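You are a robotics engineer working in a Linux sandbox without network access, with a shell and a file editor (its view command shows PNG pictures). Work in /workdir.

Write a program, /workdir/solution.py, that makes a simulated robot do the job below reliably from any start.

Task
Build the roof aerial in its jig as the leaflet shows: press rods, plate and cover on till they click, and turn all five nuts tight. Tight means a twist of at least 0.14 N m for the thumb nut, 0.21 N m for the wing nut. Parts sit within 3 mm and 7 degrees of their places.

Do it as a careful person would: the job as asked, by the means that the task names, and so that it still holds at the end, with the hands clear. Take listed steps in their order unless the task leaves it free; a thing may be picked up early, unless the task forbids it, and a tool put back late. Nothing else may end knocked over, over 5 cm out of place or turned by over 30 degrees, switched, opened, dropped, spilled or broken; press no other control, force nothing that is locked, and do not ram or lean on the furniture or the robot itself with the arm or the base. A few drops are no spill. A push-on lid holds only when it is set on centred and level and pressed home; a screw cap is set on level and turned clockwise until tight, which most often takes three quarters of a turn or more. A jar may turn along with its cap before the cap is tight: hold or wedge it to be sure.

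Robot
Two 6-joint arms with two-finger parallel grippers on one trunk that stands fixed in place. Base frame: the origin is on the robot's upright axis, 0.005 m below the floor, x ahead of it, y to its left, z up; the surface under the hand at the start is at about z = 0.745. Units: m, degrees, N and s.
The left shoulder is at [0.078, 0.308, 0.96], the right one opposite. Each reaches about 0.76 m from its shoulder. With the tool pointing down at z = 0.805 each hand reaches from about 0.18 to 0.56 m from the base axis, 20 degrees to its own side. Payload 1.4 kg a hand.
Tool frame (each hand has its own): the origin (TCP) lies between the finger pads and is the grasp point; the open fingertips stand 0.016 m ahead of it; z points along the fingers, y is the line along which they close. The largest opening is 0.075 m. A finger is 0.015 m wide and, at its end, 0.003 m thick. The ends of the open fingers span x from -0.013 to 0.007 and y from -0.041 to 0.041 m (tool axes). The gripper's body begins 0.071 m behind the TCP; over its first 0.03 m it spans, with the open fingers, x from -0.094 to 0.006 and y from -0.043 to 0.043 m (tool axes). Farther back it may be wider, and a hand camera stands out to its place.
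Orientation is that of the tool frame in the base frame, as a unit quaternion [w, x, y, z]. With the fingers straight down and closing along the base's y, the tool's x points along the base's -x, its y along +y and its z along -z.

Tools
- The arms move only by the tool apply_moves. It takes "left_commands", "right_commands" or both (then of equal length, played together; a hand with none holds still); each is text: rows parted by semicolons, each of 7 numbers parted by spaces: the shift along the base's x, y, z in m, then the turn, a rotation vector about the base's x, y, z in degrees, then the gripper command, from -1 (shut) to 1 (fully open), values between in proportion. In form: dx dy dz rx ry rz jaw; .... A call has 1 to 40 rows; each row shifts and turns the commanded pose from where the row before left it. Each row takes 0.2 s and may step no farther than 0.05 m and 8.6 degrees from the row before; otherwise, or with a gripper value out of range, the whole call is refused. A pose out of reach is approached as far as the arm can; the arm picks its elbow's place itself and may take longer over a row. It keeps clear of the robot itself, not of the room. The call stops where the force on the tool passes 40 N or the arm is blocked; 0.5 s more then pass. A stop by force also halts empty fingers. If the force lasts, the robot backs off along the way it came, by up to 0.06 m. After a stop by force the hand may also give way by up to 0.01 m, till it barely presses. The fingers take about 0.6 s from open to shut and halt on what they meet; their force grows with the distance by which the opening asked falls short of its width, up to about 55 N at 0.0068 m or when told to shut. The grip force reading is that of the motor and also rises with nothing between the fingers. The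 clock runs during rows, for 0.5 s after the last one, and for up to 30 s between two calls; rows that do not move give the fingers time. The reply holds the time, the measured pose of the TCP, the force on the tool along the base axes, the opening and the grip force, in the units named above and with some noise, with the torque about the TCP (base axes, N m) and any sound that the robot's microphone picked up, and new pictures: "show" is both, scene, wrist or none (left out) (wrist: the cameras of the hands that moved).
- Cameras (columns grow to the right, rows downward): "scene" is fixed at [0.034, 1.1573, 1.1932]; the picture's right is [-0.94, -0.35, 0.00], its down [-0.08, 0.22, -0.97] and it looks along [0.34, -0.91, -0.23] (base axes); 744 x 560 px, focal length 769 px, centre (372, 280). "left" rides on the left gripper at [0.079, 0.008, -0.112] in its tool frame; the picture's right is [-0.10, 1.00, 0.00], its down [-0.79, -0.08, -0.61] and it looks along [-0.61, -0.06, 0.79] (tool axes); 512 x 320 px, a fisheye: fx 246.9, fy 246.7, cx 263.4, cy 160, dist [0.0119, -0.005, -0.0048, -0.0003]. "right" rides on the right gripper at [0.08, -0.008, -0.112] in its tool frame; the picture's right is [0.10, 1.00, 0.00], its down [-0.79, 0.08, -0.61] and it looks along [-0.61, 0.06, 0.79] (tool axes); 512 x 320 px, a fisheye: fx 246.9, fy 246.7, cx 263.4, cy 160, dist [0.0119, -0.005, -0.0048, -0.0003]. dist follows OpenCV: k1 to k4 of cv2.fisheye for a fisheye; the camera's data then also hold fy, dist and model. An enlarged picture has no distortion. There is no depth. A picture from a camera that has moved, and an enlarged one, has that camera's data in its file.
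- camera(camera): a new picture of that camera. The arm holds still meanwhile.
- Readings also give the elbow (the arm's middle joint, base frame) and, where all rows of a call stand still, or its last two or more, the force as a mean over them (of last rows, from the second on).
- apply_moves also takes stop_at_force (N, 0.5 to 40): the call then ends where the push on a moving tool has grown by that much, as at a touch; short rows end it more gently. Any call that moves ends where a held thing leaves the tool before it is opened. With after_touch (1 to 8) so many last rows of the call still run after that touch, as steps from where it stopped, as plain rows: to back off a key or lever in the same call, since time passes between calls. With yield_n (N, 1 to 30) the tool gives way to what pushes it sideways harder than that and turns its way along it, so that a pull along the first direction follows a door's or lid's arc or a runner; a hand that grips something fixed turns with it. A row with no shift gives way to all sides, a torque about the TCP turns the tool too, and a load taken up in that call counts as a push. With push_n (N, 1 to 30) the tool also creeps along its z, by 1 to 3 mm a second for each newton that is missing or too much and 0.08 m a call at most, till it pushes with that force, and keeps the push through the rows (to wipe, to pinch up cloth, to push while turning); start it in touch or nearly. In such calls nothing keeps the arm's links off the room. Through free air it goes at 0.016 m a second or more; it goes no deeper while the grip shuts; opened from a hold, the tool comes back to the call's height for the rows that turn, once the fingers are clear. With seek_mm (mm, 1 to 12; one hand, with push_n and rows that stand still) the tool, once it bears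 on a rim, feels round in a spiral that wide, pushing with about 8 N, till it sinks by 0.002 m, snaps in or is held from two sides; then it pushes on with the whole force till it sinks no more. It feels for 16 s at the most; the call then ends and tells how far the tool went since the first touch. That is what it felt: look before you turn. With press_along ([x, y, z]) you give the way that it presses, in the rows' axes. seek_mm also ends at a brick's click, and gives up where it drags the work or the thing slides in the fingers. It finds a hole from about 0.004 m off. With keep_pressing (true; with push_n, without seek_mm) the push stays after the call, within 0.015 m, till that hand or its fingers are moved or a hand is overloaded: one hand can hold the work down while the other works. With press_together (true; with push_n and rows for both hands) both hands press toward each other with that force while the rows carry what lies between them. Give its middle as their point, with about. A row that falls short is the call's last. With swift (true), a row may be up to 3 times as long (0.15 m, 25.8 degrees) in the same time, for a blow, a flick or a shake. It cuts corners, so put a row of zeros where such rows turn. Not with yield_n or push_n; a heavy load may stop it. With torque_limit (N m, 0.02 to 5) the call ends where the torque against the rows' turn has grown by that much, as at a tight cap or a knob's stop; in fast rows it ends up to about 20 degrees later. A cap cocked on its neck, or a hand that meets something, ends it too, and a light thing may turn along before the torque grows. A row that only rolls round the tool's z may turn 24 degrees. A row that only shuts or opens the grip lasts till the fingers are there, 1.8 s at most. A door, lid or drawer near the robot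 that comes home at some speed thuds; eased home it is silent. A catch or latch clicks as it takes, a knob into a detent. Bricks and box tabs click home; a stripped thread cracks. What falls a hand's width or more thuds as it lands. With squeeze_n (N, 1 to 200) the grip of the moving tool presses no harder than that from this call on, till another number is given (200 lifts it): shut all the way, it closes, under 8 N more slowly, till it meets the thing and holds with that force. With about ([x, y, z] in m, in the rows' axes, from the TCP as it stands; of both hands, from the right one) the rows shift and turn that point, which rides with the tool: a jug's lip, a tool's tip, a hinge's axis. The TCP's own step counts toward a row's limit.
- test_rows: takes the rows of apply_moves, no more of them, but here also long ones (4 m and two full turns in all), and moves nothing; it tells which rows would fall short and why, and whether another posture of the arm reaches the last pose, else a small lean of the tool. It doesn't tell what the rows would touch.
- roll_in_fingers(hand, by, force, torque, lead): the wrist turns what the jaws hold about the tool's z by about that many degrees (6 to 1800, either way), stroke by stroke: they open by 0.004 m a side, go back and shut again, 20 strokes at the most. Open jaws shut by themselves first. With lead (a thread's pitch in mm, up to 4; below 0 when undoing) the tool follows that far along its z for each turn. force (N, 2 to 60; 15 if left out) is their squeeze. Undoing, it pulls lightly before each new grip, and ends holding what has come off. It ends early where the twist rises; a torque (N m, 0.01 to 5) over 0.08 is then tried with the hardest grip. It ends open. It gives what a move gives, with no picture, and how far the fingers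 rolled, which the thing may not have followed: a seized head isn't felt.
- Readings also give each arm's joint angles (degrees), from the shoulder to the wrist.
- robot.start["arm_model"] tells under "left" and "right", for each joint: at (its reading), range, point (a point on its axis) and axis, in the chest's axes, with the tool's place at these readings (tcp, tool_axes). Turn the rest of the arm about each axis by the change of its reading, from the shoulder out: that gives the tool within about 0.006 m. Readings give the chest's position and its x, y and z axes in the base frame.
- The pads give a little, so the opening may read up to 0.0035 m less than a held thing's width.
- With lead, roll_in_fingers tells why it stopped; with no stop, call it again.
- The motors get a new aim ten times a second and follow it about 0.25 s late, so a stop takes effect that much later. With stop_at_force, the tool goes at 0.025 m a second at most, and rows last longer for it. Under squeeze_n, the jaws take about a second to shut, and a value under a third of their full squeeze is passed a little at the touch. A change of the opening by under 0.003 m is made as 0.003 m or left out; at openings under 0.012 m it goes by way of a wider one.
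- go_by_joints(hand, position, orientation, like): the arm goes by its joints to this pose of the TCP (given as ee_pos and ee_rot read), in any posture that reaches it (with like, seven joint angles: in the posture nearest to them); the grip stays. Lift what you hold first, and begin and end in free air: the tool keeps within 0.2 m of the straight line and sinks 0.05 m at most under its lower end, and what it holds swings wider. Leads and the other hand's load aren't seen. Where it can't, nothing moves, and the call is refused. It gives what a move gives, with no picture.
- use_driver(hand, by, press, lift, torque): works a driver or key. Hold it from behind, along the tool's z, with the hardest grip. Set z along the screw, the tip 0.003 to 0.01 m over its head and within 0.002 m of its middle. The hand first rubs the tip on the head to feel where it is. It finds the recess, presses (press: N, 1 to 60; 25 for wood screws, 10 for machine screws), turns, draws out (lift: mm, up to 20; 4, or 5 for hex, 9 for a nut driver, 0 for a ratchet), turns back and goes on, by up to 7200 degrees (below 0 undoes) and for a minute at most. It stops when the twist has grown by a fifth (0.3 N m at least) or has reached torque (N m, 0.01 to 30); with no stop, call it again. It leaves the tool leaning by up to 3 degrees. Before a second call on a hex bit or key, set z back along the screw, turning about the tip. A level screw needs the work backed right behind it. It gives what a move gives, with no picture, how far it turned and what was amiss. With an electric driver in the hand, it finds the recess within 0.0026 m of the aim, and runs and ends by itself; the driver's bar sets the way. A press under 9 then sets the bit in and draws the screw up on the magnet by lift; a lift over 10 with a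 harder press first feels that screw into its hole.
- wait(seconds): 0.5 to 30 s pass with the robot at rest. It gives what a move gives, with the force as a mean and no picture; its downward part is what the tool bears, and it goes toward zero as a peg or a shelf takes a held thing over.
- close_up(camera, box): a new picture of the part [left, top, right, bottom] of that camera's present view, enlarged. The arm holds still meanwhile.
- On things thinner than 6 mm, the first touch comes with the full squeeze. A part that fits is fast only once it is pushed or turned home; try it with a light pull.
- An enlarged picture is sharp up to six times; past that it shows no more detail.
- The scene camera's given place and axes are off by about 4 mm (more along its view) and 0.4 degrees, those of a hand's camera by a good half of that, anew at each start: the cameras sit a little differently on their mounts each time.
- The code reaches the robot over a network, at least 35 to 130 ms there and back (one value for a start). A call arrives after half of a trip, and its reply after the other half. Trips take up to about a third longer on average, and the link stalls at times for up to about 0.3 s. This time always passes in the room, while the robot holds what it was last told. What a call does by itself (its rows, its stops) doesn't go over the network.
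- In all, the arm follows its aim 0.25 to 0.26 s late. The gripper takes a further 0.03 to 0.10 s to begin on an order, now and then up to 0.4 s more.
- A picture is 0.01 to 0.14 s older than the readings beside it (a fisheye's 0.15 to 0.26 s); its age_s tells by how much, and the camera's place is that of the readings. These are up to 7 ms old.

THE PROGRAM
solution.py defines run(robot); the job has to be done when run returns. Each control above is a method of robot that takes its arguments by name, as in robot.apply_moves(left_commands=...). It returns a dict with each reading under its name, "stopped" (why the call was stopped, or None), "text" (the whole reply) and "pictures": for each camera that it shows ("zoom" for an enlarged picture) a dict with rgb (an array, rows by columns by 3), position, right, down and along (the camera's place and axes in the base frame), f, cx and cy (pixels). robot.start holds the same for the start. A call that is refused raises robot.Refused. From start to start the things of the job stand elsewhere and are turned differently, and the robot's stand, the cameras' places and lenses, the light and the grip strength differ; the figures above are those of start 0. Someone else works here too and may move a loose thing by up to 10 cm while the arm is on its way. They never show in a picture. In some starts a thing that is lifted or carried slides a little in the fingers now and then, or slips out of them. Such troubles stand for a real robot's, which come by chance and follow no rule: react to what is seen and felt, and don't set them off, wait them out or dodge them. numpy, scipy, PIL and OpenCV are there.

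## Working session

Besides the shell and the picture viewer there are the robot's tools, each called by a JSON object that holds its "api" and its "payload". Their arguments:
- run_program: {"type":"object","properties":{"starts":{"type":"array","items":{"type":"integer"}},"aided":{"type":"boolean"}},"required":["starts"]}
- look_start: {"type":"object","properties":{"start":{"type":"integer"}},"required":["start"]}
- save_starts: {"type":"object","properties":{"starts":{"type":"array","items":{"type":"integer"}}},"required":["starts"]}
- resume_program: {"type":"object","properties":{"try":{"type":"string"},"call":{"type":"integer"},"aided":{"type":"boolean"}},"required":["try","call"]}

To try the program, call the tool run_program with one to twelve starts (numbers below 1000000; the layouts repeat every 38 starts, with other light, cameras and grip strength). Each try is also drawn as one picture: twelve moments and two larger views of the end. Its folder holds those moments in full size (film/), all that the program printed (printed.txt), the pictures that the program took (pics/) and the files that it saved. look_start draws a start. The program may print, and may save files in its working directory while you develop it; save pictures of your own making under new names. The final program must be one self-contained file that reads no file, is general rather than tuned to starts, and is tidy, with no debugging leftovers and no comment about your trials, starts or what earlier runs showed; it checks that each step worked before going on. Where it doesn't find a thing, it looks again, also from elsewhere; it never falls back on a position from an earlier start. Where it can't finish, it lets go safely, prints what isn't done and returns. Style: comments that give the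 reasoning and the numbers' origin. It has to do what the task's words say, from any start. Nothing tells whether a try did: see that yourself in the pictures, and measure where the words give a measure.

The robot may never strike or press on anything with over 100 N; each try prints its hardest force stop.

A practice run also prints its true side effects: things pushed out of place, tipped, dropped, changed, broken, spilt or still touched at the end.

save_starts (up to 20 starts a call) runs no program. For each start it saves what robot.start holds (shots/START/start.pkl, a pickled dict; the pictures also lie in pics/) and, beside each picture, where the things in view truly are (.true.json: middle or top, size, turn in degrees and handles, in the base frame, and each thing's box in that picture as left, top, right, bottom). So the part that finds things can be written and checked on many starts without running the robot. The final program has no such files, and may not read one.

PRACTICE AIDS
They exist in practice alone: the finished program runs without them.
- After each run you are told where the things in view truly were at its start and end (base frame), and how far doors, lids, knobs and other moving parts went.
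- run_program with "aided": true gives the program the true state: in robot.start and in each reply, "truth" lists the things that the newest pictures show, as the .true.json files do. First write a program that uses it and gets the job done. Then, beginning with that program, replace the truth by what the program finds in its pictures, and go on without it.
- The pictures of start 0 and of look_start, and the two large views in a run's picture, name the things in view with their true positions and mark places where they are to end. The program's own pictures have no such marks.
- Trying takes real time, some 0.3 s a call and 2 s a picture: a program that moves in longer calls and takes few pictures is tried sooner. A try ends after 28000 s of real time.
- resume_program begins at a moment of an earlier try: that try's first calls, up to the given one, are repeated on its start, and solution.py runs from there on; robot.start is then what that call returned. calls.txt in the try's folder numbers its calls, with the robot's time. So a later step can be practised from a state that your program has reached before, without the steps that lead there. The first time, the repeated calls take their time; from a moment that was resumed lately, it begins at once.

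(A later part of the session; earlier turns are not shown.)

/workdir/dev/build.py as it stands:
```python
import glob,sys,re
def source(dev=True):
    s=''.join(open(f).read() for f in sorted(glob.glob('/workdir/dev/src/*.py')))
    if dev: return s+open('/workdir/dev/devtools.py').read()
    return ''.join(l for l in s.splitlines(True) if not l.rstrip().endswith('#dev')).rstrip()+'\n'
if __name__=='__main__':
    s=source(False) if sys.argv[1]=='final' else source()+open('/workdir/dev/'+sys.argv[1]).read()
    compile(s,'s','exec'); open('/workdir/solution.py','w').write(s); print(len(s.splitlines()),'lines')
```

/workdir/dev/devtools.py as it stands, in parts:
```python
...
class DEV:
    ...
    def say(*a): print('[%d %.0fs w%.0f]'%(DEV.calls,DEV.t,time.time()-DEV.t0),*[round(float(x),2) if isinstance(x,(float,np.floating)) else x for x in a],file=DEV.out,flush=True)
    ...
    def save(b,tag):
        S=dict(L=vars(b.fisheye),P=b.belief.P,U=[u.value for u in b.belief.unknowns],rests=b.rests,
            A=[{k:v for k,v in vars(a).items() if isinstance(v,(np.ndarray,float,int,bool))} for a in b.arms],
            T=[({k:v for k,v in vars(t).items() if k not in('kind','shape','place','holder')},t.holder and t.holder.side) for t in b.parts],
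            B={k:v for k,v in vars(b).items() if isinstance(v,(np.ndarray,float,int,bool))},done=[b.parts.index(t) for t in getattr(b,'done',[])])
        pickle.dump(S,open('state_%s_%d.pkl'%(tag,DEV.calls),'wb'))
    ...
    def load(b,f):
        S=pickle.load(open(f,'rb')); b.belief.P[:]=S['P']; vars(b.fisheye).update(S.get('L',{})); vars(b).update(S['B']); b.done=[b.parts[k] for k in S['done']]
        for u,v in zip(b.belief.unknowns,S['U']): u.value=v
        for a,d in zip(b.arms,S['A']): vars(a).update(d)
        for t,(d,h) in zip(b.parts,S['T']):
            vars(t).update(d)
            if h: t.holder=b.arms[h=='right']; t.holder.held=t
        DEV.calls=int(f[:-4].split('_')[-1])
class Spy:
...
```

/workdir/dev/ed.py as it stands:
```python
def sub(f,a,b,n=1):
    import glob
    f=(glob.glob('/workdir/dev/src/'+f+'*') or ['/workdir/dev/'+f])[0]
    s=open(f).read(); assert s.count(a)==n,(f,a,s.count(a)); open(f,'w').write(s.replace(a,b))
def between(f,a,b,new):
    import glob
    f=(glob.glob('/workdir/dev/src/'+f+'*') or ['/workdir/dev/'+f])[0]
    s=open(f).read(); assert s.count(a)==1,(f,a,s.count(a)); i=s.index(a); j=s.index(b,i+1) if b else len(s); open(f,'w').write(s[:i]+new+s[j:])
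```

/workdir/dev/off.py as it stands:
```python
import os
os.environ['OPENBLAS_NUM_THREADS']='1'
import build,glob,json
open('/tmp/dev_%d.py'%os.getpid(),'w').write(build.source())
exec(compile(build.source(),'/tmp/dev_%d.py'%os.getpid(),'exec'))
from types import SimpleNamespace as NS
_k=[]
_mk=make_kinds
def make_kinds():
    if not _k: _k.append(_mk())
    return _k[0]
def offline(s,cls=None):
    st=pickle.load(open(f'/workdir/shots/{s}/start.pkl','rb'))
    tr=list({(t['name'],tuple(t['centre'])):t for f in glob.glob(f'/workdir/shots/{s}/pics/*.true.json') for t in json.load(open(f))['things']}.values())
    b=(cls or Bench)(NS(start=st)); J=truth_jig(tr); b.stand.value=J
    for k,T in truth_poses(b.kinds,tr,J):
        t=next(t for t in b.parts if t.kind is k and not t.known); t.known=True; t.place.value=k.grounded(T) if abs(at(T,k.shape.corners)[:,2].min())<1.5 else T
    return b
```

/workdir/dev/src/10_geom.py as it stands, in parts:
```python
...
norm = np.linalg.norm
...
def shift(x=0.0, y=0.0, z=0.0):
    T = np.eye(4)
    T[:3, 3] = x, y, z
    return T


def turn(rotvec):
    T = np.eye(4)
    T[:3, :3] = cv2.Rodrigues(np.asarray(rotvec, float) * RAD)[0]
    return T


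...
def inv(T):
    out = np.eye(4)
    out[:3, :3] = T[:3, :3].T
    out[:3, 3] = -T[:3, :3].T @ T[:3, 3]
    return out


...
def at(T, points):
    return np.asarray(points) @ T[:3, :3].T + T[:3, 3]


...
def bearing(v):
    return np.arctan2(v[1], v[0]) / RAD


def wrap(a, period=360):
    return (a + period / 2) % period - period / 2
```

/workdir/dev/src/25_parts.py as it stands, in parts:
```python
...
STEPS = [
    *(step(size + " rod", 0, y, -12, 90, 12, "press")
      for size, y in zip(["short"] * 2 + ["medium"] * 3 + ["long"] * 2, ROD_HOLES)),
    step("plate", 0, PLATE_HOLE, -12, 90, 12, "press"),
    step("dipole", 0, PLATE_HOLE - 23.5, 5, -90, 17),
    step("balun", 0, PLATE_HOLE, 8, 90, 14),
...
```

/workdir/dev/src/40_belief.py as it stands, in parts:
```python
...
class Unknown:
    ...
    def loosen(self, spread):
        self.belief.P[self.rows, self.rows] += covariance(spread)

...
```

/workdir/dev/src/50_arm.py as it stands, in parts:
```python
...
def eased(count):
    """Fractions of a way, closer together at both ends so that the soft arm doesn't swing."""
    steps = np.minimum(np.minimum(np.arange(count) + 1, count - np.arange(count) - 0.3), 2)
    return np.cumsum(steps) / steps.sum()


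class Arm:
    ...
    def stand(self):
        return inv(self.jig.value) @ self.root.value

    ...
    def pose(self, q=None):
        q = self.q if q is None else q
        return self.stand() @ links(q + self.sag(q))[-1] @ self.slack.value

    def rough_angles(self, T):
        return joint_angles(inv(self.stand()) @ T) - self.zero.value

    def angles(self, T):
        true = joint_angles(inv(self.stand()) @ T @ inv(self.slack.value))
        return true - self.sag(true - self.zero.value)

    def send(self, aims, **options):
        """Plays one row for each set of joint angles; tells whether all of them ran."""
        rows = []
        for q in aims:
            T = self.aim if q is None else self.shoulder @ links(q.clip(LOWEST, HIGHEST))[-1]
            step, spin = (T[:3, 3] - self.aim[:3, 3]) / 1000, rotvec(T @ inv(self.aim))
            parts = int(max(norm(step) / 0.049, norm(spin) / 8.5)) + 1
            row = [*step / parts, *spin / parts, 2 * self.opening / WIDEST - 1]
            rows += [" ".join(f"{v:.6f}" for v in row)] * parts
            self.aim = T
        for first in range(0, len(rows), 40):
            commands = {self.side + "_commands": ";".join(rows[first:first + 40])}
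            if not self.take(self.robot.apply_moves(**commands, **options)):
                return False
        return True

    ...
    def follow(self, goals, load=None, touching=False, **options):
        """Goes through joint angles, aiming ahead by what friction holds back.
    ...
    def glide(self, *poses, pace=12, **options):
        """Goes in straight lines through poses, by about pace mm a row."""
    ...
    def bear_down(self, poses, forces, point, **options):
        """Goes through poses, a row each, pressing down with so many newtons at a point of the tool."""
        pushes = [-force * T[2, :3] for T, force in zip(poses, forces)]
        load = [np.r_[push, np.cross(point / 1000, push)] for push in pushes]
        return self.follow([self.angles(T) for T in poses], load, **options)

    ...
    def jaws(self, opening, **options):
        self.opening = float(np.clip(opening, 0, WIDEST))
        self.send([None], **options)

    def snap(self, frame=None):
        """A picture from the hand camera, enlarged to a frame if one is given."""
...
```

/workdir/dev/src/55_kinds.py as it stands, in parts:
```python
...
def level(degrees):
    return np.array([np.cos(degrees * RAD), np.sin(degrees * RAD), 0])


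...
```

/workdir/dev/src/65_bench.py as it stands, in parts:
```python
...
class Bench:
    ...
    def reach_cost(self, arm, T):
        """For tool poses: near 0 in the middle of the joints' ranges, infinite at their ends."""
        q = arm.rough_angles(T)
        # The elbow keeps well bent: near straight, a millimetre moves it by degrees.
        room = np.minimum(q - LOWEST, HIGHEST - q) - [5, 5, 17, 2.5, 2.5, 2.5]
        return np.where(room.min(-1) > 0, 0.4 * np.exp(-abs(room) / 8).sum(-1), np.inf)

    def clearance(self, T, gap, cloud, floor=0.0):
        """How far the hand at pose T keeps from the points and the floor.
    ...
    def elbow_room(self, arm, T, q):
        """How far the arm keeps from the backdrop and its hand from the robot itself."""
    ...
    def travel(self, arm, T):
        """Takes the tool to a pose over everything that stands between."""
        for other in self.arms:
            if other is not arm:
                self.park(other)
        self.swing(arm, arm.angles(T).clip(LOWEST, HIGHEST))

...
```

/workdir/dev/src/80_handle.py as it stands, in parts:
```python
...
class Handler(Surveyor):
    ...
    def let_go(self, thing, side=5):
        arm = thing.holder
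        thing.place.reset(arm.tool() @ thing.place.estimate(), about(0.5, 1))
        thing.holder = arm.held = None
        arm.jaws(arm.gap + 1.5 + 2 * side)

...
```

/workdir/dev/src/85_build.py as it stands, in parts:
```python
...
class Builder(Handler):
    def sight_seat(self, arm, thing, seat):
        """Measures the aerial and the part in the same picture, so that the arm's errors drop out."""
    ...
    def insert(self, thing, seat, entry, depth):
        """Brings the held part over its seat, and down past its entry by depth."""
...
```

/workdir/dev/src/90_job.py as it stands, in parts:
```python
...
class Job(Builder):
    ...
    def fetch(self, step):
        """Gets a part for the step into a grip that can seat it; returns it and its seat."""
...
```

```bash
cd /workdir/runs; grep -v "swing" 022_start10/out.txt | sed 's/  */ /g' | cut -c1-200
```

```text
[167 0s w4] y0 45 98.96 78.68
[169 231s w13] fit 1 r jig sc 0.75 len 70 d [0.4 0.17 0.04] [ 0.07 -0.02 0.05] sur 1.14
[169 231s w13] fit 2 r plate sc 0.81 len 362 d [0.27 0.64 0.24] [-0.23 0.08 0.24] sur 2.44
[169 231s w13] fit 3 r balun sc 0.74 len 170 d [0. 0.09 0.09] [ 0.58 -0.19 0.5 ] sur 1.36
[169 231s w13] fit 4 r thumb nut held sc 0.64 len 77 d [-0.06 0.25 -0.36] [-2.24 -0.68 0.02] sur 1.81
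[170 232s w14] hover [ 0.12 0.11 20.31 0.08 -0.1 -0. ] F [-0.9, -1.5, 0.4] M [0.03, 0.05, 0.03] gap 20.5
[171 233s w15] low [-0.98 -0.29 16.68 0.15 -0.02 -0.02] F [-2.4, -2.4, -0.2] M [-0.01, -0.02, 0.0] gap 20.5
[172 233s w16] fit 5 r jig sc 0.76 len 69 d [-0.12 -0.11 0.11] [0.03 0.01 0.03] sur 0.73
[172 233s w16] fit 6 r plate sc 0.79 len 365 d [-0.32 0.26 -1.05] [-0.25 -0.01 0.09] sur 2.31
[172 233s w16] fit 7 r balun sc 0.75 len 118 d [-0.04 -0.09 -0.18] [0.42 0.04 0.06] sur 1.4
[172 233s w16] fit 8 r thumb nut held sc 0.67 len 77 d [ 0.1 0.1 -0.02] [-1.53 -0.45 -0.11] sur 1.27
[172 233s w16] seen [-0.82 -0.74 16.81 -0.36 -0.07 -0.17] F [-2.4, -2.4, -0.2] M [-0.01, -0.02, 0.0] gap 20.5
[173 234s w18] settle 1 [0.01 0.02 1.44]
[174 236s w24] sink 8 [-0.05 -0.07 10.79 0.03 -0.04 -0.12] F [-0.4, -0.3, 2.0] M [-0.01, 0.03, -0.02] gap 20.5
[175 236s w25] fit 9 r jig sc 0.76 len 62 d [ 0.09 -1.31 0.06] [0.01 0.02 0.01] sur 4.28
[175 236s w25] fit 10 r plate sc 0.78 len 364 d [-0.07 -0.64 -1.15] [-0.5 0.71 -0.18] sur 5.12
[175 236s w25] fit 11 r balun sc 0.74 len 123 d [ 0.4 -0.78 -0.25] [ 0.39 0.22 -0.24] sur 3.28
[175 236s w26] fit 12 r thumb nut held sc 0.68 len 78 d [ 0.01 -0.06 -0.06] [-1.6 -1.73 -0.11] sur 1.29
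[175 236s w26] seen [-0.26 0.71 11.15] yaw -0.25 tilt [-0.11 -0.09] F [-0.4, -0.3, 2.0] M [-0.01, 0.03, -0.02] gap 20.5
[176 238s w38] turn 30 [ 1.09 1.3 10.92] yaw -29.83 tilt [ 0.03 -0.04] F [-2.5, -2.0, 2.1] M [-0.03, -0.01, 0.04] gap 20.5
[177 239s w49] turn 60 [-1.35 -0.19 5.69] yaw -59.87 tilt [ 0.95 -0.09] F [-1.9, -1.9, 0.6] M [0.05, 0.03, 0.05] gap 20.5
[178 240s w60] turn 90 [-1.32 0.14 5.6 ] yaw -90.05 tilt [ 0.39 -0.15] F [-0.9, -1.3, 1.1] M [0.13, 0.05, 0.05] gap 20.5
[179 242s w72] turn 120 [0.29 0.82 5.01] yaw -119.51 tilt [ 0.16 -0.53] F [0.4, 0.3, 4.0] M [0.15, 0.09, 0.06] gap 20.5
[180 243s w82] turn 150 [-0.11 0.23 5.37] yaw -149.78 tilt [-0.11 -0.47] F [5.0, 1.7, 4.6] M [0.03, 0.14, 0.09] gap 20.5
[181 244s w93] turn 180 [-0.11 0.49 5.12] yaw -179.96 tilt [-0.22 -0.09] F [2.9, 1.6, 2.9] M [-0.01, 0.03, 0.07] gap 20.5
[182 245s w97] open [ 1. -0.56 3.93] yaw 179.94 tilt [-0.38 0.11] F [0.6, 1.8, 0.7] M [0.03, 0.0, -0.01] gap 31.7
[183 251s w114] back [-1.2 14.87 6.82] yaw 0.56 tilt [ 0.28 -2.93] F [-0.3, 5.0, 0.3] M [-0.03, 0.0, -0.12] gap 31.5
[185 252s w121] shut [-10.86 7.4 3.28] yaw 0.54 tilt [ 2.16 -1.55] F [-1.9, 2.9, 0.6] M [0.05, 0.06, -0.06] gap 0.0
[186 254s w143] turn 60 [-10.59 9.4 -6.48] yaw -59.97 tilt [ 2.51 -1.49] F [-5.2, -0.7, 0.5] M [-0.01, 0.01, 0.03] gap 0.0
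[187 257s w156] turn 120 [-5.87 12.4 -7.69] yaw -120.32 tilt [ 1.22 -1.9 ] F [-1.7, 2.2, 1.2] M [-0.05, 0.02, 0.03] gap 0.0
[188 259s w170] turn 180 [ 1.24 15.79 -4.27] yaw -179.96 tilt [-0.17 -3.27] F [2.9, 4.4, 3.2] M [0.03, 0.18, 0.09] gap 0.0
[189 260s w178] open [16.3 25.33 -1.82] yaw 179.14 tilt [-3.18 -5.43] F [4.0, 5.8, 2.2] M [-0.03, 0.06, 0.02] gap 31.5
[190 266s w217] back [-2.97 20.85 -4.14] yaw 1.1 tilt [ 0.78 -4.09] F [-3.5, 4.5, 0.9] M [0.03, 0.0, -0.13] gap 31.9
[192 267s w223] shut [-3.27 11.74 -5.15] yaw 0.41 tilt [ 1.19 -3.12] F [-0.8, 3.8, 0.3] M [0.01, 0.03, -0.01] gap 0.0
[193 269s w241] turn 60 [-1.19 13.97 -7.32] yaw -60.08 tilt [ 0.17 -2.73] F [-5.5, 0.6, 4.0] M [0.02, 0.0, 0.05] gap 0.0
[194 271s w258] turn 120 [ 2.92 13.72 -7.25] yaw -120.4 tilt [-0.91 -2.73] F [4.3, 6.1, 4.6] M [0.03, 0.0, 0.02] gap 0.0
[195 273s w276] turn 180 [10.66 11.52 -7.92] yaw 179.23 tilt [-2.09 -2.29] F [5.0, 5.0, 2.2] M [-0.03, 0.03, 0.05] gap 0.0
[196 274s w282] open [22.84 23.28 -5.95] yaw 178.43 tilt [-4.73 -4.73] F [2.4, 5.7, 2.1] M [-0.08, -0.03, -0.09] gap 31.3
[197 280s w321] back [ -3.62 34.09 -10.2 ] yaw 1.79 tilt [ 0.92 -6.66] F [-1.7, 8.4, 0.3] M [0.08, 0.03, -0.14] gap 31.7
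[199 281s w329] shut [ -3.82 22.68 -10.27] yaw 1.1 tilt [ 1.54 -5.18] F [-0.9, 5.0, -0.4] M [0.08, 0.05, -0.01] gap 0.0
[200 283s w346] turn 60 [ 5.62 24.63 -14.39] yaw -60.11 tilt [-1.29 -5.01] F [-3.8, 2.1, 3.1] M [0.04, -0.05, 0.05] gap 0.0
[201 286s w364] turn 120 [ 10.96 21.71 -14.66] yaw -120.86 tilt [-2.62 -4.5 ] F [-1.9, 4.6, 0.8] M [0.02, -0.08, 0.01] gap 0.0
[202 288s w386] turn 180 [ 17.48 24.29 -13.12] yaw 179.2 tilt [-3.5 -5.04] F [5.6, 8.0, 1.9] M [-0.02, -0.06, 0.07] gap 0.0
[203 289s w394] open [27.95 33.7 -9.35] yaw 178.43 tilt [-5.56 -7.24] F [3.5, 7.2, 1.3] M [0.13, -0.03, 0.02] gap 31.3
[204 295s w444] back [ -8.4 34.65 -10.54] yaw 1.65 tilt [ 1.73 -6.79] F [-3.1, 10.1, 3.9] M [-0.02, 0.07, -0.26] gap 31.7
[206 296s w454] shut [ -5.43 22.41 -11.83] yaw 1.36 tilt [ 1.51 -5.26] F [-2.4, 4.7, 0.2] M [0.06, 0.08, -0.01] gap 0.0
[207 298s w473] turn 60 [ 3.8 24.09 -14.16] yaw -59.75 tilt [-1.12 -5.21] F [-1.6, 6.5, 5.7] M [0.02, 0.01, 0.03] gap 0.0
[208 300s w488] turn 120 [ 9.39 21.6 -15.07] yaw -121.25 tilt [-1.93 -4.76] F [5.0, 8.2, 4.9] M [-0.02, 0.0, 0.03] gap 0.0
[209 302s w507] turn 180 [ 15.21 24.8 -13.86] yaw 179.15 tilt [-2.62 -5.32] F [5.0, 8.2, 3.6] M [0.04, -0.07, 0.1] gap 0.0
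[210 304s w516] open [ 27.32 36.02 -11.28] yaw 178.51 tilt [-5.42 -8.07] F [4.3, 9.6, 1.7] M [0.1, -0.02, 0.01] gap 31.1
[211 309s w567] back [-10.56 34.21 -10.45] yaw 1.53 tilt [ 2.07 -6.83] F [-4.4, 11.0, 4.1] M [0.0, 0.12, -0.2] gap 31.7
[213 310s w579] shut [ -5.93 22.09 -11.41] yaw 1.11 tilt [ 1.44 -5.39] F [-2.3, 5.9, -0.1] M [0.09, 0.03, -0.02] gap 0.0
[214 313s w604] turn 60 [ 4.33 24.49 -14.79] yaw -60.05 tilt [-0.83 -5.24] F [-4.9, 3.9, 4.1] M [0.12, -0.02, 0.05] gap 0.0
[215 315s w630] turn 120 [ 9.83 21.66 -15.2 ] yaw -121.46 tilt [-2.25 -5.02] F [0.5, 5.9, 4.5] M [0.08, -0.04, 0.03] gap 0.0
[216 317s w654] turn 180 [ 15.24 24.59 -14.28] yaw 179.14 tilt [-3.18 -5.43] F [1.6, 7.3, 3.4] M [0.07, -0.04, 0.08] gap 0.0
[217 318s w664] open [ 27.71 35.59 -11.43] yaw 178.27 tilt [-5.37 -8.46] F [3.2, 9.7, 3.0] M [0.07, -0.04, 0.06] gap 31.0
[218 324s w716] back [-11.68 34.09 -11.14] yaw 1.25 tilt [ 2.65 -6.63] F [-6.0, 10.2, 6.3] M [0.01, 0.05, -0.23] gap 31.9
[220 325s w728] shut [ -8.58 22.13 -12.18] yaw 1.37 tilt [ 2.38 -5.28] F [-4.9, 6.5, 2.1] M [0.1, 0.2, -0.07] gap 0.0
[221 327s w755] turn 60 [ 4.48 24.42 -14.95] yaw -59.96 tilt [-0.72 -5.59] F [-5.6, 3.8, 6.6] M [0.05, -0.02, 0.04] gap 0.0
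[222 330s w782] turn 120 [ 10.22 21.23 -14.89] yaw -121.69 tilt [-2.26 -5.01] F [5.4, 9.1, 6.4] M [0.0, -0.01, -0.05] gap 0.0
[223 332s w807] turn 180 [ 15.09 25.91 -14.21] yaw 179.19 tilt [-2.69 -5.77] F [3.8, 8.8, 3.8] M [0.05, -0.07, 0.08] gap 0.0
[224 333s w817] open [ 27.04 37.08 -11.82] yaw 178.35 tilt [-5.49 -8.52] F [3.6, 9.6, 2.8] M [0.09, 0.01, 0.08] gap 31.1
[225 339s w879] back [ -9.98 36.66 -14.9 ] yaw 1.63 tilt [ 2.58 -7.66] F [-3.0, 10.0, 4.0] M [0.06, 0.07, -0.2] gap 31.7
[227 340s w890] shut [ -7.77 25.01 -17.12] yaw 1.51 tilt [ 2.6 -6.72] F [-2.3, 6.8, 0.4] M [0.1, 0.12, -0.01] gap 0.0
[228 342s w910] turn 60 [ 4.2 27.05 -25.86] yaw -60.27 tilt [-0.69 -6.1 ] F [-4.4, 4.9, 3.1] M [0.06, -0.04, 0.04] gap 0.0
[229 344s w925] turn 120 [ 10.99 25.58 -26.25] yaw -122.19 tilt [-2.21 -6.09] F [4.9, 10.4, 5.7] M [-0.03, 0.02, 0.04] gap 0.0
[230 346s w943] turn 180 [ 19.74 31.51 -25.8 ] yaw 178.89 tilt [-3.83 -7.38] F [3.8, 12.0, 3.6] M [-0.01, -0.06, 0.07] gap 0.0
[231 347s w951] open [ 31.81 42.7 -22.62] yaw 177.85 tilt [-6.5 -9.75] F [5.2, 13.3, 2.9] M [0.02, -0.01, 0.05] gap 30.8
[232 353s w1008] back [ 16.74 38.02 -25.74] yaw 1.8 tilt [-2.3 -8.32] F [2.5, 12.6, 1.8] M [0.02, 0.05, -0.3] gap 31.1
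[234 354s w1019] shut [ 6.67 25.68 -29.1 ] yaw 1.86 tilt [-0.31 -6.62] F [-2.0, 7.4, 1.1] M [0.01, -0.04, 0.0] gap 0.0
```

```bash
cd /workdir/dev; cat > r5.py <<'EOF'
def test(b):
    DEV.load(b,'/workdir/runs/020_start10/state_n_167.pkl'); np.set_printoptions(precision=2)
    st=STEPS[10]; a=b.arms[1]; t=a.held
    H=inv(t.place.value)
    tool=lambda yaw,h: shift(0,0,h)@st.seat@turn(Z*yaw)@H
    y0=40
    b.insert(t,st.seat@turn(Z*y0),st.entry,5.9); H=inv(t.place.value); pt=t.place.value[:3,3].copy()
    def rel(s):
        P=a.pose()@inv(H); DEV.say('    ',s,P[:3,3]-st.seat[:3,3],'yaw',wrap(bearing(P[:3,0])-y0),'F',a.reply[a.side+'_wrist_force'],'M',a.reply[a.side+'_ft_torque'],'gap',a.gap); return P[2,3]-st.seat[2,3]
    def truth():
        a.snap([200,100,340,240]); DEV.say('  truth',[(x['centre'],x['yaw'],x['tilt']) for x in b.robot.truth if x['name']=='thumb nut' and x['centre'][2]>.8])
    h=rel('in'); truth(); DEV.save(b,'in')
    for stroke in range(12):
        for y in (0,90):
            ys=np.arange(y,y+90,7.5)+7.5
            a.bear_down([tool(y0-v,h-.5) for v in ys],[2]*len(ys),pt); h=rel('turn %d'%ys[-1])
            if a.reply[a.side+'_ft_torque'][2]>.17: truth(); DEV.save(b,'t'); DEV.say('at',y0-ys[-1],h); return
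        a.jaws(31); truth()
        a.follow([a.angles(tool(y0-180,h+9))]+[a.angles(tool(y0-v,h+10)) for v in np.arange(172,-1,-8.19)]+[a.angles(tool(y0,h+5)),a.angles(tool(y0,max(h,2)))],touching=True); rel('back')
        DEV.save(b,'b')
        a.jaws(0,squeeze_n=15); h=rel('shut')
        if a.gap<15: return
def run(robot):
    DEV.out=open('out.txt','w')
    import traceback
    try: test(Job(Spy(robot)))
    except Exception: DEV.say(traceback.format_exc())
EOF
python3 build.py r5.py
```

```text
2113 lines
```

{"api": "resume_program", "payload": {"try": "020_start10", "call": 167, "aided": true}}

```text
start 10: the program ran to its end; ended at 414 s after 82 calls; force stops 0; side effects: ae thumb1 is still touched; picture: runs/023_start10/film.png
truly, at the start (base frame, m): dipole loop middle [0.436, -0.426, 0.775], turned -87.0 degrees; balun board middle [0.535, 0.163, 0.776], turned 3.0 degrees; reflector grid middle [0.44, -0.505, 0.817], turned 93.0 degrees; nylon washer middle [0.344, -0.244, 0.771], turned -87.0 degrees; mast saddle middle [0.636, -0.374, 0.766], turned -107.0 degrees; mast strap middle [0.57, -0.291, 0.778], turned -87.0 degrees; short director rod middle [0.305, 0.325, 0.772], turned -87.0 degrees; short director rod middle [0.479, 0.26, 0.772], turned -87.0 degrees; medium director rod middle [0.309, 0.249, 0.772], turned -87.0 degrees; medium director rod middle [0.477, 0.298, 0.772], turned -87.0 degrees; medium director rod middle [0.254, 0.413, 0.758], turned 66.0 degrees; long director rod middle [0.307, 0.287, 0.772], turned -87.0 degrees; long director rod middle [0.457, 0.419, 0.761], turned 93.0 degrees; terminal plate middle [0.29, 0.13, 0.776], turned 51.0 degrees; thumb nut middle [0.356, -0.072, 0.767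], turned 95.0 degrees; thumb nut middle [0.318, -0.086, 0.767], turned -138.0 degrees
truly, at the end (base frame, m): dipole loop middle [0.416, -0.113, 0.815], turned -89.0 degrees; balun board middle [0.415, -0.091, 0.821], turned -87.0 degrees; reflector grid middle [0.44, -0.505, 0.817], turned 93.0 degrees; nylon washer middle [0.344, -0.244, 0.771], turned -87.0 degrees; mast saddle middle [0.636, -0.374, 0.766], turned -107.0 degrees; mast strap middle [0.57, -0.291, 0.778], turned -87.0 degrees; short director rod middle [0.305, 0.325, 0.772], turned -87.0 degrees; short director rod middle [0.479, 0.26, 0.772], turned -87.0 degrees; medium director rod middle [0.309, 0.249, 0.772], turned -87.0 degrees; medium director rod middle [0.477, 0.298, 0.772], turned -87.0 degrees; medium director rod middle [0.254, 0.413, 0.758], turned 66.0 degrees; long director rod middle [0.307, 0.287, 0.772], turned -87.0 degrees; long director rod middle [0.457, 0.42, 0.761], turned 93.0 degrees; terminal plate middle [0.415, -0.09, 0.811], turned 93.0 degrees; thumb nut middle [0.356, -0.072, 0.767], turned 95.0 degrees; thumb nut middle [0.436, -0.089, 0.825], turned -82.0 degrees
```

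```bash
cd /workdir/runs; grep -v "swing\| fit " 023_start10/out.txt | sed 's/  */ /g' | cut -c1-200
```

```text
[170 232s w13] hover [-0.25 0.1 21.54 0.16 -0.1 -0.19] F [0.0, -0.7, 0.6] M [0.02, 0.06, 0.02] gap 20.5
[171 233s w15] low [-0.97 -0.12 16.81 0.06 0.2 -0.27] F [-0.9, -0.8, -0.4] M [0.05, 0.03, 0.02] gap 20.5
[172 233s w16] seen [-0.98 -0.25 17.22 -0.44 -0.16 -0.4 ] F [-0.9, -0.8, -0.4] M [0.05, 0.03, 0.02] gap 20.5
[175 236s w19] settle 2 [-1.55 -0.93 -0.02]
[176 238s w27] sink 5 [ 1.42 0.72 10.13 0.19 -0.37 -0. ] F [1.2, -0.3, 2.8] M [-0.06, 0.02, 0.0] gap 20.5
[176 238s w27] in [ 1.42 0.72 10.13] yaw -0.0 F [1.2, -0.3, 2.8] M [-0.06, 0.02, 0.0] gap 20.5
[177 238s w28] truth [([0.437, -0.086, 0.835], -99.0, 1)]
[178 241s w49] turn 90 [-0.75 0.27 5.57] yaw -89.78 F [0.1, -0.4, 4.2] M [0.17, 0.13, 0.02] gap 20.5
[179 244s w72] turn 180 [-0.66 0.56 5.65] yaw 179.96 F [4.1, 2.2, 2.4] M [-0.14, 0.0, 0.06] gap 20.5
[181 245s w79] truth [([0.436, -0.088, 0.829], 81.0, 0)]
[182 251s w85] back [-2.14 -1.17 5.61] yaw -0.13 F [0.1, 0.4, 2.2] M [-0.02, 0.0, -0.03] gap 30.6
[183 252s w97] shut [-0.04 0.08 5.76] yaw -0.24 F [-0.1, 0.7, 2.2] M [-0.05, 0.05, 0.01] gap 21.1
[184 256s w121] turn 90 [-1.32 -0.04 4.65] yaw -89.64 F [-3.1, -1.5, 1.0] M [-0.03, 0.02, 0.06] gap 21.1
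[185 258s w147] turn 180 [-0.69 0.85 4.82] yaw -179.88 F [4.9, 1.7, 1.8] M [-0.02, 0.02, 0.08] gap 21.1
[187 260s w155] truth [([0.436, -0.088, 0.829], -96.0, 0)]
[188 266s w161] back [-1.99 -1.67 5.32] yaw -0.6 F [0.7, 0.1, 1.1] M [-0.01, 0.03, -0.01] gap 31.1
[189 268s w174] shut [ 1.25 -2.44 4.08] yaw 0.14 F [-1.0, -0.2, 0.7] M [-0.02, 0.0, 0.05] gap 21.1
[190 271s w196] turn 90 [-2.87 -1.1 2.94] yaw -89.67 F [-5.7, -3.0, 1.3] M [-0.03, 0.05, 0.08] gap 21.1
[191 274s w218] turn 180 [-0.08 0.83 3.13] yaw -179.99 F [4.1, 1.9, 2.4] M [-0.01, 0.0, 0.06] gap 20.7
[193 275s w228] truth [([0.435, -0.088, 0.829], 92.0, 2)]
[194 281s w238] back [-1.09 -0.62 5.37] yaw -0.17 F [1.6, 3.3, 6.1] M [-0.02, 0.12, -0.03] gap 30.8
[195 283s w251] shut [1.12 0. 5.42] yaw -0.14 F [0.4, 0.7, 2.7] M [0.04, 0.03, -0.02] gap 20.5
[196 286s w275] turn 90 [-0.84 -0.08 4.76] yaw -90.02 F [-4.4, -2.9, 0.9] M [-0.01, -0.02, 0.06] gap 20.3
[197 289s w298] turn 180 [0.1 0.33 4.72] yaw -179.63 F [2.8, 1.9, 2.2] M [-0.03, 0.01, 0.06] gap 20.3
[199 290s w302] truth [([0.436, -0.088, 0.828], -84.0, 0)]
[200 296s w307] back [-2.01 -1.62 5.32] yaw -0.12 F [-1.9, -0.7, 2.6] M [0.01, 0.02, 0.02] gap 31.3
[201 297s w320] shut [ 0.69 -0.41 5.56] yaw -0.07 F [1.0, 2.0, 3.0] M [0.01, 0.03, 0.0] gap 20.3
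[202 300s w343] turn 90 [-0.75 0.11 4.84] yaw -89.66 F [-4.0, -2.4, 0.9] M [-0.06, -0.06, 0.06] gap 20.3
[203 303s w367] turn 180 [-0.14 -0.35 4.82] yaw -179.98 F [1.7, 0.5, -0.4] M [0.01, 0.01, 0.06] gap 20.3
[205 304s w372] truth [([0.436, -0.089, 0.827], 97.0, 0)]
[206 310s w377] back [-0.03 0.52 5.85] yaw -0.41 F [-0.4, 0.1, -0.9] M [0.01, 0.01, 0.0] gap 31.3
[207 312s w390] shut [ 0.41 -0.78 5.86] yaw -0.41 F [-1.3, -0.8, 0.7] M [0.04, 0.03, -0.02] gap 20.3
[208 314s w415] turn 90 [-0.3 0.09 5.28] yaw -89.64 F [-3.9, -1.9, 1.7] M [0.06, 0.04, 0.06] gap 20.3
[209 318s w435] turn 180 [ 1.02 -0.33 5.3 ] yaw 179.88 F [4.3, 1.4, 1.6] M [-0.07, -0.03, 0.05] gap 20.3
[211 319s w442] truth [([0.437, -0.089, 0.827], -83.0, 0)]
[212 325s w446] back [-0.01 0.15 5.84] yaw -0.01 F [-1.2, -0.7, 0.1] M [0.02, -0.03, 0.0] gap 31.3
[213 326s w451] shut [0.26 0.55 6.05] yaw 0.0 F [-0.4, 0.2, 0.8] M [0.0, 0.0, 0.01] gap 20.3
[214 329s w471] turn 90 [0.04 0.33 5.07] yaw -89.88 F [-4.3, -4.4, 0.4] M [0.07, 0.04, 0.02] gap 20.3
[215 332s w494] turn 180 [ 0.74 -0.6 5.04] yaw -179.99 F [3.3, 0.7, 2.7] M [-0.01, 0.03, 0.09] gap 20.3
[217 333s w501] truth [([0.436, -0.089, 0.827], 98.0, 0)]
[218 339s w509] back [-1.16 -0.04 5.75] yaw -0.25 F [1.0, -0.8, 1.3] M [0.01, 0.05, 0.0] gap 31.3
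[219 341s w520] shut [ 0.08 -0.04 6.05] yaw -0.15 F [-0.1, -0.7, 1.0] M [-0.03, 0.0, -0.02] gap 20.3
[220 344s w545] turn 90 [-0.12 1.28 4.76] yaw -89.53 F [-3.2, -2.8, 1.0] M [0.01, -0.04, 0.04] gap 20.3
[221 347s w569] turn 180 [ 0.79 -0.62 4.92] yaw -179.88 F [3.7, 1.3, 3.0] M [-0.08, 0.01, 0.02] gap 20.3
[223 348s w577] truth [([0.437, -0.089, 0.826], -82.0, 0)]
[224 354s w582] back [-0.09 -0.1 5.65] yaw -0.33 F [-2.2, -2.3, 1.7] M [0.03, 0.05, 0.02] gap 31.1
[225 356s w592] shut [ 0.4 -0.95 6.14] yaw -0.35 F [-0.9, -0.1, -1.1] M [0.02, 0.01, -0.02] gap 20.3
[226 359s w617] turn 90 [0.39 0.27 4.99] yaw -89.67 F [-4.5, -3.5, 1.5] M [-0.03, 0.01, 0.03] gap 20.3
[227 362s w640] turn 180 [ 0.67 -0.88 5.05] yaw -179.87 F [0.0, 0.4, 2.2] M [0.09, 0.04, 0.06] gap 20.3
[229 362s w647] truth [([0.437, -0.089, 0.826], 98.0, 0)]
[230 368s w656] back [-3.24 -1.56 5.58] yaw -0.25 F [0.6, 1.4, 5.0] M [0.0, 0.09, 0.01] gap 31.3
[231 370s w668] shut [0.03 0.2 5.68] yaw 0.08 F [1.2, 2.3, 3.5] M [0.01, 0.07, 0.01] gap 20.3
[232 373s w693] turn 90 [0.74 0.58 4.87] yaw -89.9 F [-3.4, -1.4, 0.4] M [-0.03, 0.01, 0.06] gap 20.3
[233 376s w720] turn 180 [ 0.51 -1.54 5.03] yaw -179.73 F [-0.6, 0.3, 0.5] M [0.0, 0.02, 0.08] gap 20.3
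[235 377s w724] truth [([0.436, -0.089, 0.825], -82.0, 0)]
[236 383s w729] back [-2.65 -0.93 5.63] yaw -0.55 F [-0.2, -0.1, 1.3] M [0.01, -0.03, -0.01] gap 31.3
[237 384s w740] shut [ 0.16 -1.08 5.69] yaw -0.25 F [2.0, 1.0, 0.9] M [-0.06, 0.11, -0.03] gap 20.3
[238 387s w766] turn 90 [0.49 0.27 4.87] yaw -89.51 F [-4.5, -2.8, 0.3] M [-0.06, -0.04, 0.04] gap 20.3
[239 390s w794] turn 180 [ 1.04 -1.16 5.31] yaw -179.83 F [4.1, 1.8, 3.0] M [-0.06, 0.01, 0.07] gap 20.3
[241 392s w804] truth [([0.436, -0.089, 0.825], 98.0, 0)]
[242 398s w808] back [-0.81 -0.34 7.26] yaw -0.01 F [0.3, 0.2, 1.3] M [-0.01, 0.02, -0.03] gap 31.3
[243 399s w816] shut [-1.05 -0.16 5.54] yaw -0.02 F [-1.9, -0.7, 0.0] M [-0.01, 0.03, -0.01] gap 20.2
[244 402s w837] turn 90 [1.01 0.73 5.4 ] yaw -89.4 F [-2.6, -1.5, 0.9] M [0.03, -0.01, 0.04] gap 20.2
[245 405s w860] turn 180 [ 1.14 -1.58 5.75] yaw -180.0 F [4.4, 1.5, 2.3] M [-0.03, 0.08, 0.08] gap 20.2
[247 406s w868] truth [([0.436, -0.089, 0.825], -82.0, 0)]
[248 412s w872] back [-1.13 -0.4 8.12] yaw -0.47 F [-0.3, -0.4, 0.1] M [0.01, -0.03, 0.01] gap 31.1
[249 414s w877] shut [-1.08 0.29 7.32] yaw -0.11 F [-0.2, -0.7, -0.9] M [-0.03, 0.0, 0.01] gap 20.3
```

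```bash
cd /workdir/dev; cat > t6.py <<'EOF'
from off import *
for s in map(int,sys.argv[1:]):
    b=offline(s); out=[]
    for t in b.parts: t.known=False
    for i,(t,st) in enumerate(zip(b.parts,STEPS)):
        if st.finish=='screw':
            cloud=b.cloud(); cloud=cloud[norm(cloud-st.seat[:3,3],axis=1)<200]; res=[]
            for z,w in ([(12,22.4)] if 'thumb' in st.kind else [(11,32.6),(4,13.4)]):
                best=(0,)
                for arm in b.arms:
                  for roll in (0,):
                    for p in range(-40,41,5):
                        G=shift(0,0,z)@turn(Y*(180+p))@turn(X*roll)@shift(0,0,-16)
                        P=np.array([st.seat@turn(Z*-a)@G for a in range(0,360,10)])
                        ok=np.isfinite(b.reach_cost(arm,P)+b.reach_cost(arm,shift(0,0,25)@P))
                        ok=[o and b.clearance(T,w+8,cloud[cloud[:,2]>75])>3 and b.elbow_room(arm,T,arm.rough_angles(T))>0 for o,T in zip(ok,P)]
                        L=max(map(len,''.join('01'[int(o)] for o in ok*2).split('0')))*10-10
                        if L>best[0]: best=(L,arm.side[0],p)
                res.append(best)
            out.append(res)
        t.known=t.fitted=True; t.place.value=st.seat
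    print(s,b.stand.value[:2,3].round(),*[' '.join('%d%s%+d'%r if r[0] else '0' for r in o)+' |' for o in out])
EOF
time python3 t6.py 0 1 3 4 5 6 7 8 10 12 14 15 18 19
```

```text
0 [ 486. -135.] 230r-5 | 230r-10 | 80r+5 80r-40 | 220r-20 220r-15 | 240r+5 240r+5 |
1 [468. -62.] 220r-10 | 230r-10 | 80r+5 80r-40 | 220r-20 220r-15 | 240r+5 240r+5 |
3 [386.  65.] 230l-10 | 240l+5 | 90r-40 110r-40 | 220r-15 220r-15 | 250r+15 250r+15 |
4 [ 364. -112.] 240r+10 | 250r+15 | 100r+30 100r+30 | 220r-15 220r-15 | 260r+20 250r+15 |
5 [ 385. -105.] 240r+10 | 240r+5 | 90r+15 90r+20 | 230r-10 230r-10 | 250r+15 250r+15 |
6 [529. -79.] 140r-40 | 220r-10 | 50r-40 70r-40 | 220r-15 220r-15 | 220r-10 220r-15 |
7 [359.  68.] 240l+10 | 240l+5 | 80r-40 100r-40 | 220r-15 220r-15 | 240r+0 240r+0 |
8 [ 521. -102.] 150r-40 | 220r-15 | 70r-40 90r-40 | 220r-15 220r-15 | 230r+0 230r+0 |
10 [414. -84.] 230r-5 | 240r+5 | 90r+15 90r+20 | 220r-20 220r-15 | 240r+0 240r+0 |
12 [433.  84.] 230l-5 | 230l-5 | 80r-40 100r-40 | 220r-15 220r-15 | 240r+10 240r+10 |
14 [378.  81.] 230l-10 | 240l+5 | 90r-40 110r-40 | 220r-15 220r-15 | 240r+5 240r+5 |
15 [509.  24.] 120l-40 | 150l-40 | 70r-40 90r-40 | 220r-10 220r-10 | 230r+0 230r+0 |
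18 [521.  14.] 120l-40 | 140l-40 | 70r-40 90r-40 | 220r-15 220r-15 | 230r+0 230r+0 |
19 [476.   6.] 140l-40 | 220l-10 | 70r-40 90r-40 | 220r-15 220r-15 | 230r+0 230r+0 |
real	0m26.620s
user	0m26.058s
sys	0m0.182s
```

```bash
cd /workdir/dev; cat > r5.py <<'EOF'
def test(b):
    thumb='start10' in os.getcwd(); np.set_printoptions(precision=2)
    if thumb:
        DEV.load(b,'/workdir/runs/020_start10/state_n_167.pkl'); st=STEPS[10]; a=b.arms[1]; t=a.held
    else:
        DEV.load(b,'/workdir/runs/020_start45/state_r_120.pkl'); st=STEPS[18]
        t=b.arms[1].held; t.holder=b.arms[1].held=None; t.known=False
        t,seat=b.fetch(st); a=t.holder; DEV.save(b,'n')
    H=inv(t.place.value)
    tool=lambda yaw,h: shift(0,0,h)@st.seat@turn(Z*yaw)@H
    y0=min(range(0,360,5),key=lambda y:abs(a.rough_angles(tool(y,11))[5]-104))
    b.insert(t,st.seat@turn(Z*y0),st.entry,5.9); H=inv(t.place.value); pt=t.place.value[:3,3].copy()
    def rel(s):
        P=a.pose()@inv(H); DEV.say('    ',s,P[:3,3]-st.seat[:3,3],'yaw',wrap(bearing(P[:3,0])-y0),'F',a.reply[a.side+'_wrist_force'],'M',a.reply[a.side+'_ft_torque'],'gap',a.gap); return P[2,3]-st.seat[2,3]
    def truth(): DEV.say('  truth',[(x['centre'],x['yaw'],x['tilt']) for x in b.robot.truth if x['name']==st.kind and x['centre'][2]>.8])
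    def look():
        t.place.loosen([.2,.2,1,.5,.5,0 if thumb else 40]); ok=b.sight_seat(a,t,st.seat); DEV.rel('look %s'%ok,t,st.seat); truth(); return (t.pose()-st.seat)[2,3]
    h=rel('in')
    ys=np.arange(0,120,7.5)+7.5
    a.bear_down([tool(y0-v,max(h-v/10,5)) for v in ys],[2]*len(ys),pt); h=rel('turn')
    if h>8: return
    b.let_go(t); a.glide(tool(y0-120,h+16),touching=True); h=look(); DEV.save(b,'on')
    if thumb:
        H=shift(0,0,11.5)@turn(Y*178)@shift(0,0,-16); pt=inv(H)[:3,3]
        y0=min(range(0,360,2),key=lambda y:abs(a.rough_angles(tool(y,11))[5]-108))
        for stroke in range(14):
            b.travel(a,tool(y0,h+16)); h=max(look(),0)
            a.glide(tool(y0,h)); rel('down'); a.jaws(0,squeeze_n=15); rel('shut')
            ys=eased(11)*210
            done=a.bear_down([tool(y0-v,h-.5) for v in ys],[1]*len(ys),pt,swift=True,torque_limit=.1); rel('turn %s'%done)
            yaw=bearing((a.pose()@inv(H))[:3,0])
            a.jaws(30); a.glide(tool(yaw,h+16),touching=True)
            if not done and h<1.5: break
    else:
        R=a.pose(); yaw=bearing(-R[:3,0])
        for k in range(5):
            T=lambda ang,z,r=12: shift(*st.seat[:3,3]+level(ang)*r+Z*z)@turn(Y*172)@shift(1,0,-16)
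            a0=bearing(t.pose()[:3,0])+90; a.opening=0
            b.travel(a,T(a0,h+30)); a.glide(T(a0,h+13.5)); DEV.say('start',at(a.pose(),[-1,0,16])-at(T(a0,h+13.5),[-1,0,16]))
            angs=np.arange(1,21)*36
            a.follow([a.angles(T(a0-v,max(h-v/360,0)+13.5)) for v in angs],touching=True)
            DEV.say('crank',at(a.pose(),[-1,0,16])-st.seat[:3,3],level(a0)*12,a.reply[a.side+'_wrist_force'])
            a.glide(shift(0,0,22)@a.pose(),touching=True); a.jaws(50); h0,h=h,look()
            if h>h0-.3 and h<1.5: break
        H=shift(0,0,11)@turn(Y*175)@shift(0,0,-16); H=turn(Z*90)@H; pt=inv(H)[:3,3]
        y0=bearing(t.pose()[:3,0]); y0=min((y0,y0+180),key=lambda y:abs(a.rough_angles(tool(y,0))[5]-22))
    DEV.save(b,'e'); a.opening=32 if thumb else 44
    b.travel(a,tool(y0,16)); look(); a.glide(tool(y0,-1 if thumb else 0)); rel('down'); a.jaws(0,squeeze_n=200); h=rel('shut')
    for k in range(1,30):
        a.bear_down([tool(y0-4*k,h)],[1],pt); rel('step %d'%(4*k))
        if 'crack' in b.heard or a.reply[a.side+'_ft_torque'][2]>1.6: break
    a.jaws(44); a.glide(shift(0,0,22)@a.pose(),touching=True); look()
def run(robot):
    DEV.out=open('out.txt','w')
    import traceback
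    try: test(Job(Spy(robot)))
    except Exception: DEV.say(traceback.format_exc())
EOF
python3 - <<'EOF'
import sys; sys.path.insert(0,'/workdir/dev')
from ed import *
sub('50_',"parts = int(max(norm(step) / 0.049, norm(spin) / 8.5)) + 1","parts = int(max(norm(step) / 0.049, norm(spin) / 8.5) / (3 if options.get(\"swift\") else 1)) + 1")
EOF
python3 build.py r5.py
```

```text
2143 lines
```

{"api": "resume_program", "payload": {"try": "020_start10", "call": 167, "aided": true}}

```text
start 10: the program ran to its end; ended at 241 s after 9 calls; force stops 0; side effects: ae thumb1 is still touched; picture: runs/024_start10/film.png
truly, at the start (base frame, m): dipole loop middle [0.436, -0.426, 0.775], turned -87.0 degrees; balun board middle [0.535, 0.163, 0.776], turned 3.0 degrees; reflector grid middle [0.44, -0.505, 0.817], turned 93.0 degrees; nylon washer middle [0.344, -0.244, 0.771], turned -87.0 degrees; mast saddle middle [0.636, -0.374, 0.766], turned -107.0 degrees; mast strap middle [0.57, -0.291, 0.778], turned -87.0 degrees; short director rod middle [0.305, 0.325, 0.772], turned -87.0 degrees; short director rod middle [0.479, 0.26, 0.772], turned -87.0 degrees; medium director rod middle [0.309, 0.249, 0.772], turned -87.0 degrees; medium director rod middle [0.477, 0.298, 0.772], turned -87.0 degrees; medium director rod middle [0.254, 0.413, 0.758], turned 66.0 degrees; long director rod middle [0.307, 0.287, 0.772], turned -87.0 degrees; long director rod middle [0.457, 0.419, 0.761], turned 93.0 degrees; terminal plate middle [0.29, 0.13, 0.776], turned 51.0 degrees; thumb nut middle [0.356, -0.072, 0.767], turned 95.0 degrees; thumb nut middle [0.318, -0.086, 0.767], turned -138.0 degrees
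truly, at the end (base frame, m): dipole loop middle [0.417, -0.112, 0.815], turned -87.0 degrees; balun board middle [0.417, -0.089, 0.821], turned -87.0 degrees; reflector grid middle [0.44, -0.505, 0.817], turned 93.0 degrees; nylon washer middle [0.344, -0.244, 0.771], turned -87.0 degrees; mast saddle middle [0.636, -0.374, 0.766], turned -107.0 degrees; mast strap middle [0.57, -0.291, 0.778], turned -87.0 degrees; short director rod middle [0.305, 0.325, 0.772], turned -87.0 degrees; short director rod middle [0.479, 0.26, 0.772], turned -87.0 degrees; medium director rod middle [0.309, 0.249, 0.772], turned -87.0 degrees; medium director rod middle [0.477, 0.298, 0.772], turned -87.0 degrees; medium director rod middle [0.254, 0.413, 0.758], turned 66.0 degrees; long director rod middle [0.307, 0.287, 0.772], turned -87.0 degrees; long director rod middle [0.457, 0.419, 0.761], turned 93.0 degrees; terminal plate middle [0.416, -0.09, 0.811], turned 94.0 degrees; thumb nut middle [0.356, -0.072, 0.767], turned 95.0 degrees; thumb nut middle [0.438, -0.091, 0.835], turned 151.0 degrees
```

{"api": "resume_program", "payload": {"try": "020_start45", "call": 120, "aided": true}}

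```text
start 45: the program ran to its end; ended at 308 s after 101 calls; force stops 0; side effects: none; picture: runs/025_start45/film.png
truly, at the start (base frame, m): dipole loop middle [0.518, -0.409, 0.761], turned -83.0 degrees; balun board middle [0.582, 0.185, 0.762], turned 7.0 degrees; reflector grid middle [0.527, -0.488, 0.803], turned 97.0 degrees; nylon washer middle [0.416, -0.233, 0.757], turned -83.0 degrees; mast saddle middle [0.582, -0.274, 0.752], turned -83.0 degrees; mast strap middle [0.644, -0.266, 0.764], turned -83.0 degrees; short director rod middle [0.342, 0.333, 0.758], turned -83.0 degrees; short director rod middle [0.52, 0.278, 0.758], turned -83.0 degrees; medium director rod middle [0.526, 0.391, 0.753], turned -85.0 degrees; medium director rod middle [0.516, 0.316, 0.758], turned -83.0 degrees; medium director rod middle [0.327, 0.395, 0.753], turned 104.0 degrees; long director rod middle [0.347, 0.295, 0.758], turned -83.0 degrees; long director rod middle [0.645, 0.293, 0.753], turned 158.0 degrees; terminal plate middle [0.328, 0.167, 0.762], turned 116.0 degrees; thumb nut middle [0.554, -0.011, 0.753], turned -20.0 degrees; terminal cover middle [0.356, 0.019, 0.76], turned 155.0 degrees
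truly, at the end (base frame, m): dipole loop middle [0.518, -0.409, 0.761], turned -83.0 degrees; balun board middle [0.582, 0.185, 0.762], turned 7.0 degrees; reflector grid middle [0.527, -0.488, 0.803], turned 97.0 degrees; nylon washer middle [0.416, -0.233, 0.757], turned -83.0 degrees; mast saddle middle [0.503, -0.297, 0.798], turned 97.0 degrees; mast strap middle [0.503, -0.296, 0.814], turned -83.0 degrees; short director rod middle [0.342, 0.333, 0.758], turned -83.0 degrees; short director rod middle [0.52, 0.278, 0.758], turned -83.0 degrees; medium director rod middle [0.526, 0.391, 0.753], turned -85.0 degrees; medium director rod middle [0.516, 0.316, 0.758], turned -83.0 degrees; medium director rod middle [0.327, 0.395, 0.753], turned 104.0 degrees; long director rod middle [0.347, 0.295, 0.758], turned -83.0 degrees; long director rod middle [0.645, 0.293, 0.753], turned 158.0 degrees; terminal plate middle [0.328, 0.167, 0.762], turned 116.0 degrees; thumb nut middle [0.554, -0.011, 0.753], turned -20.0 degrees; terminal cover middle [0.356, 0.019, 0.76], turned 155.0 degrees
```

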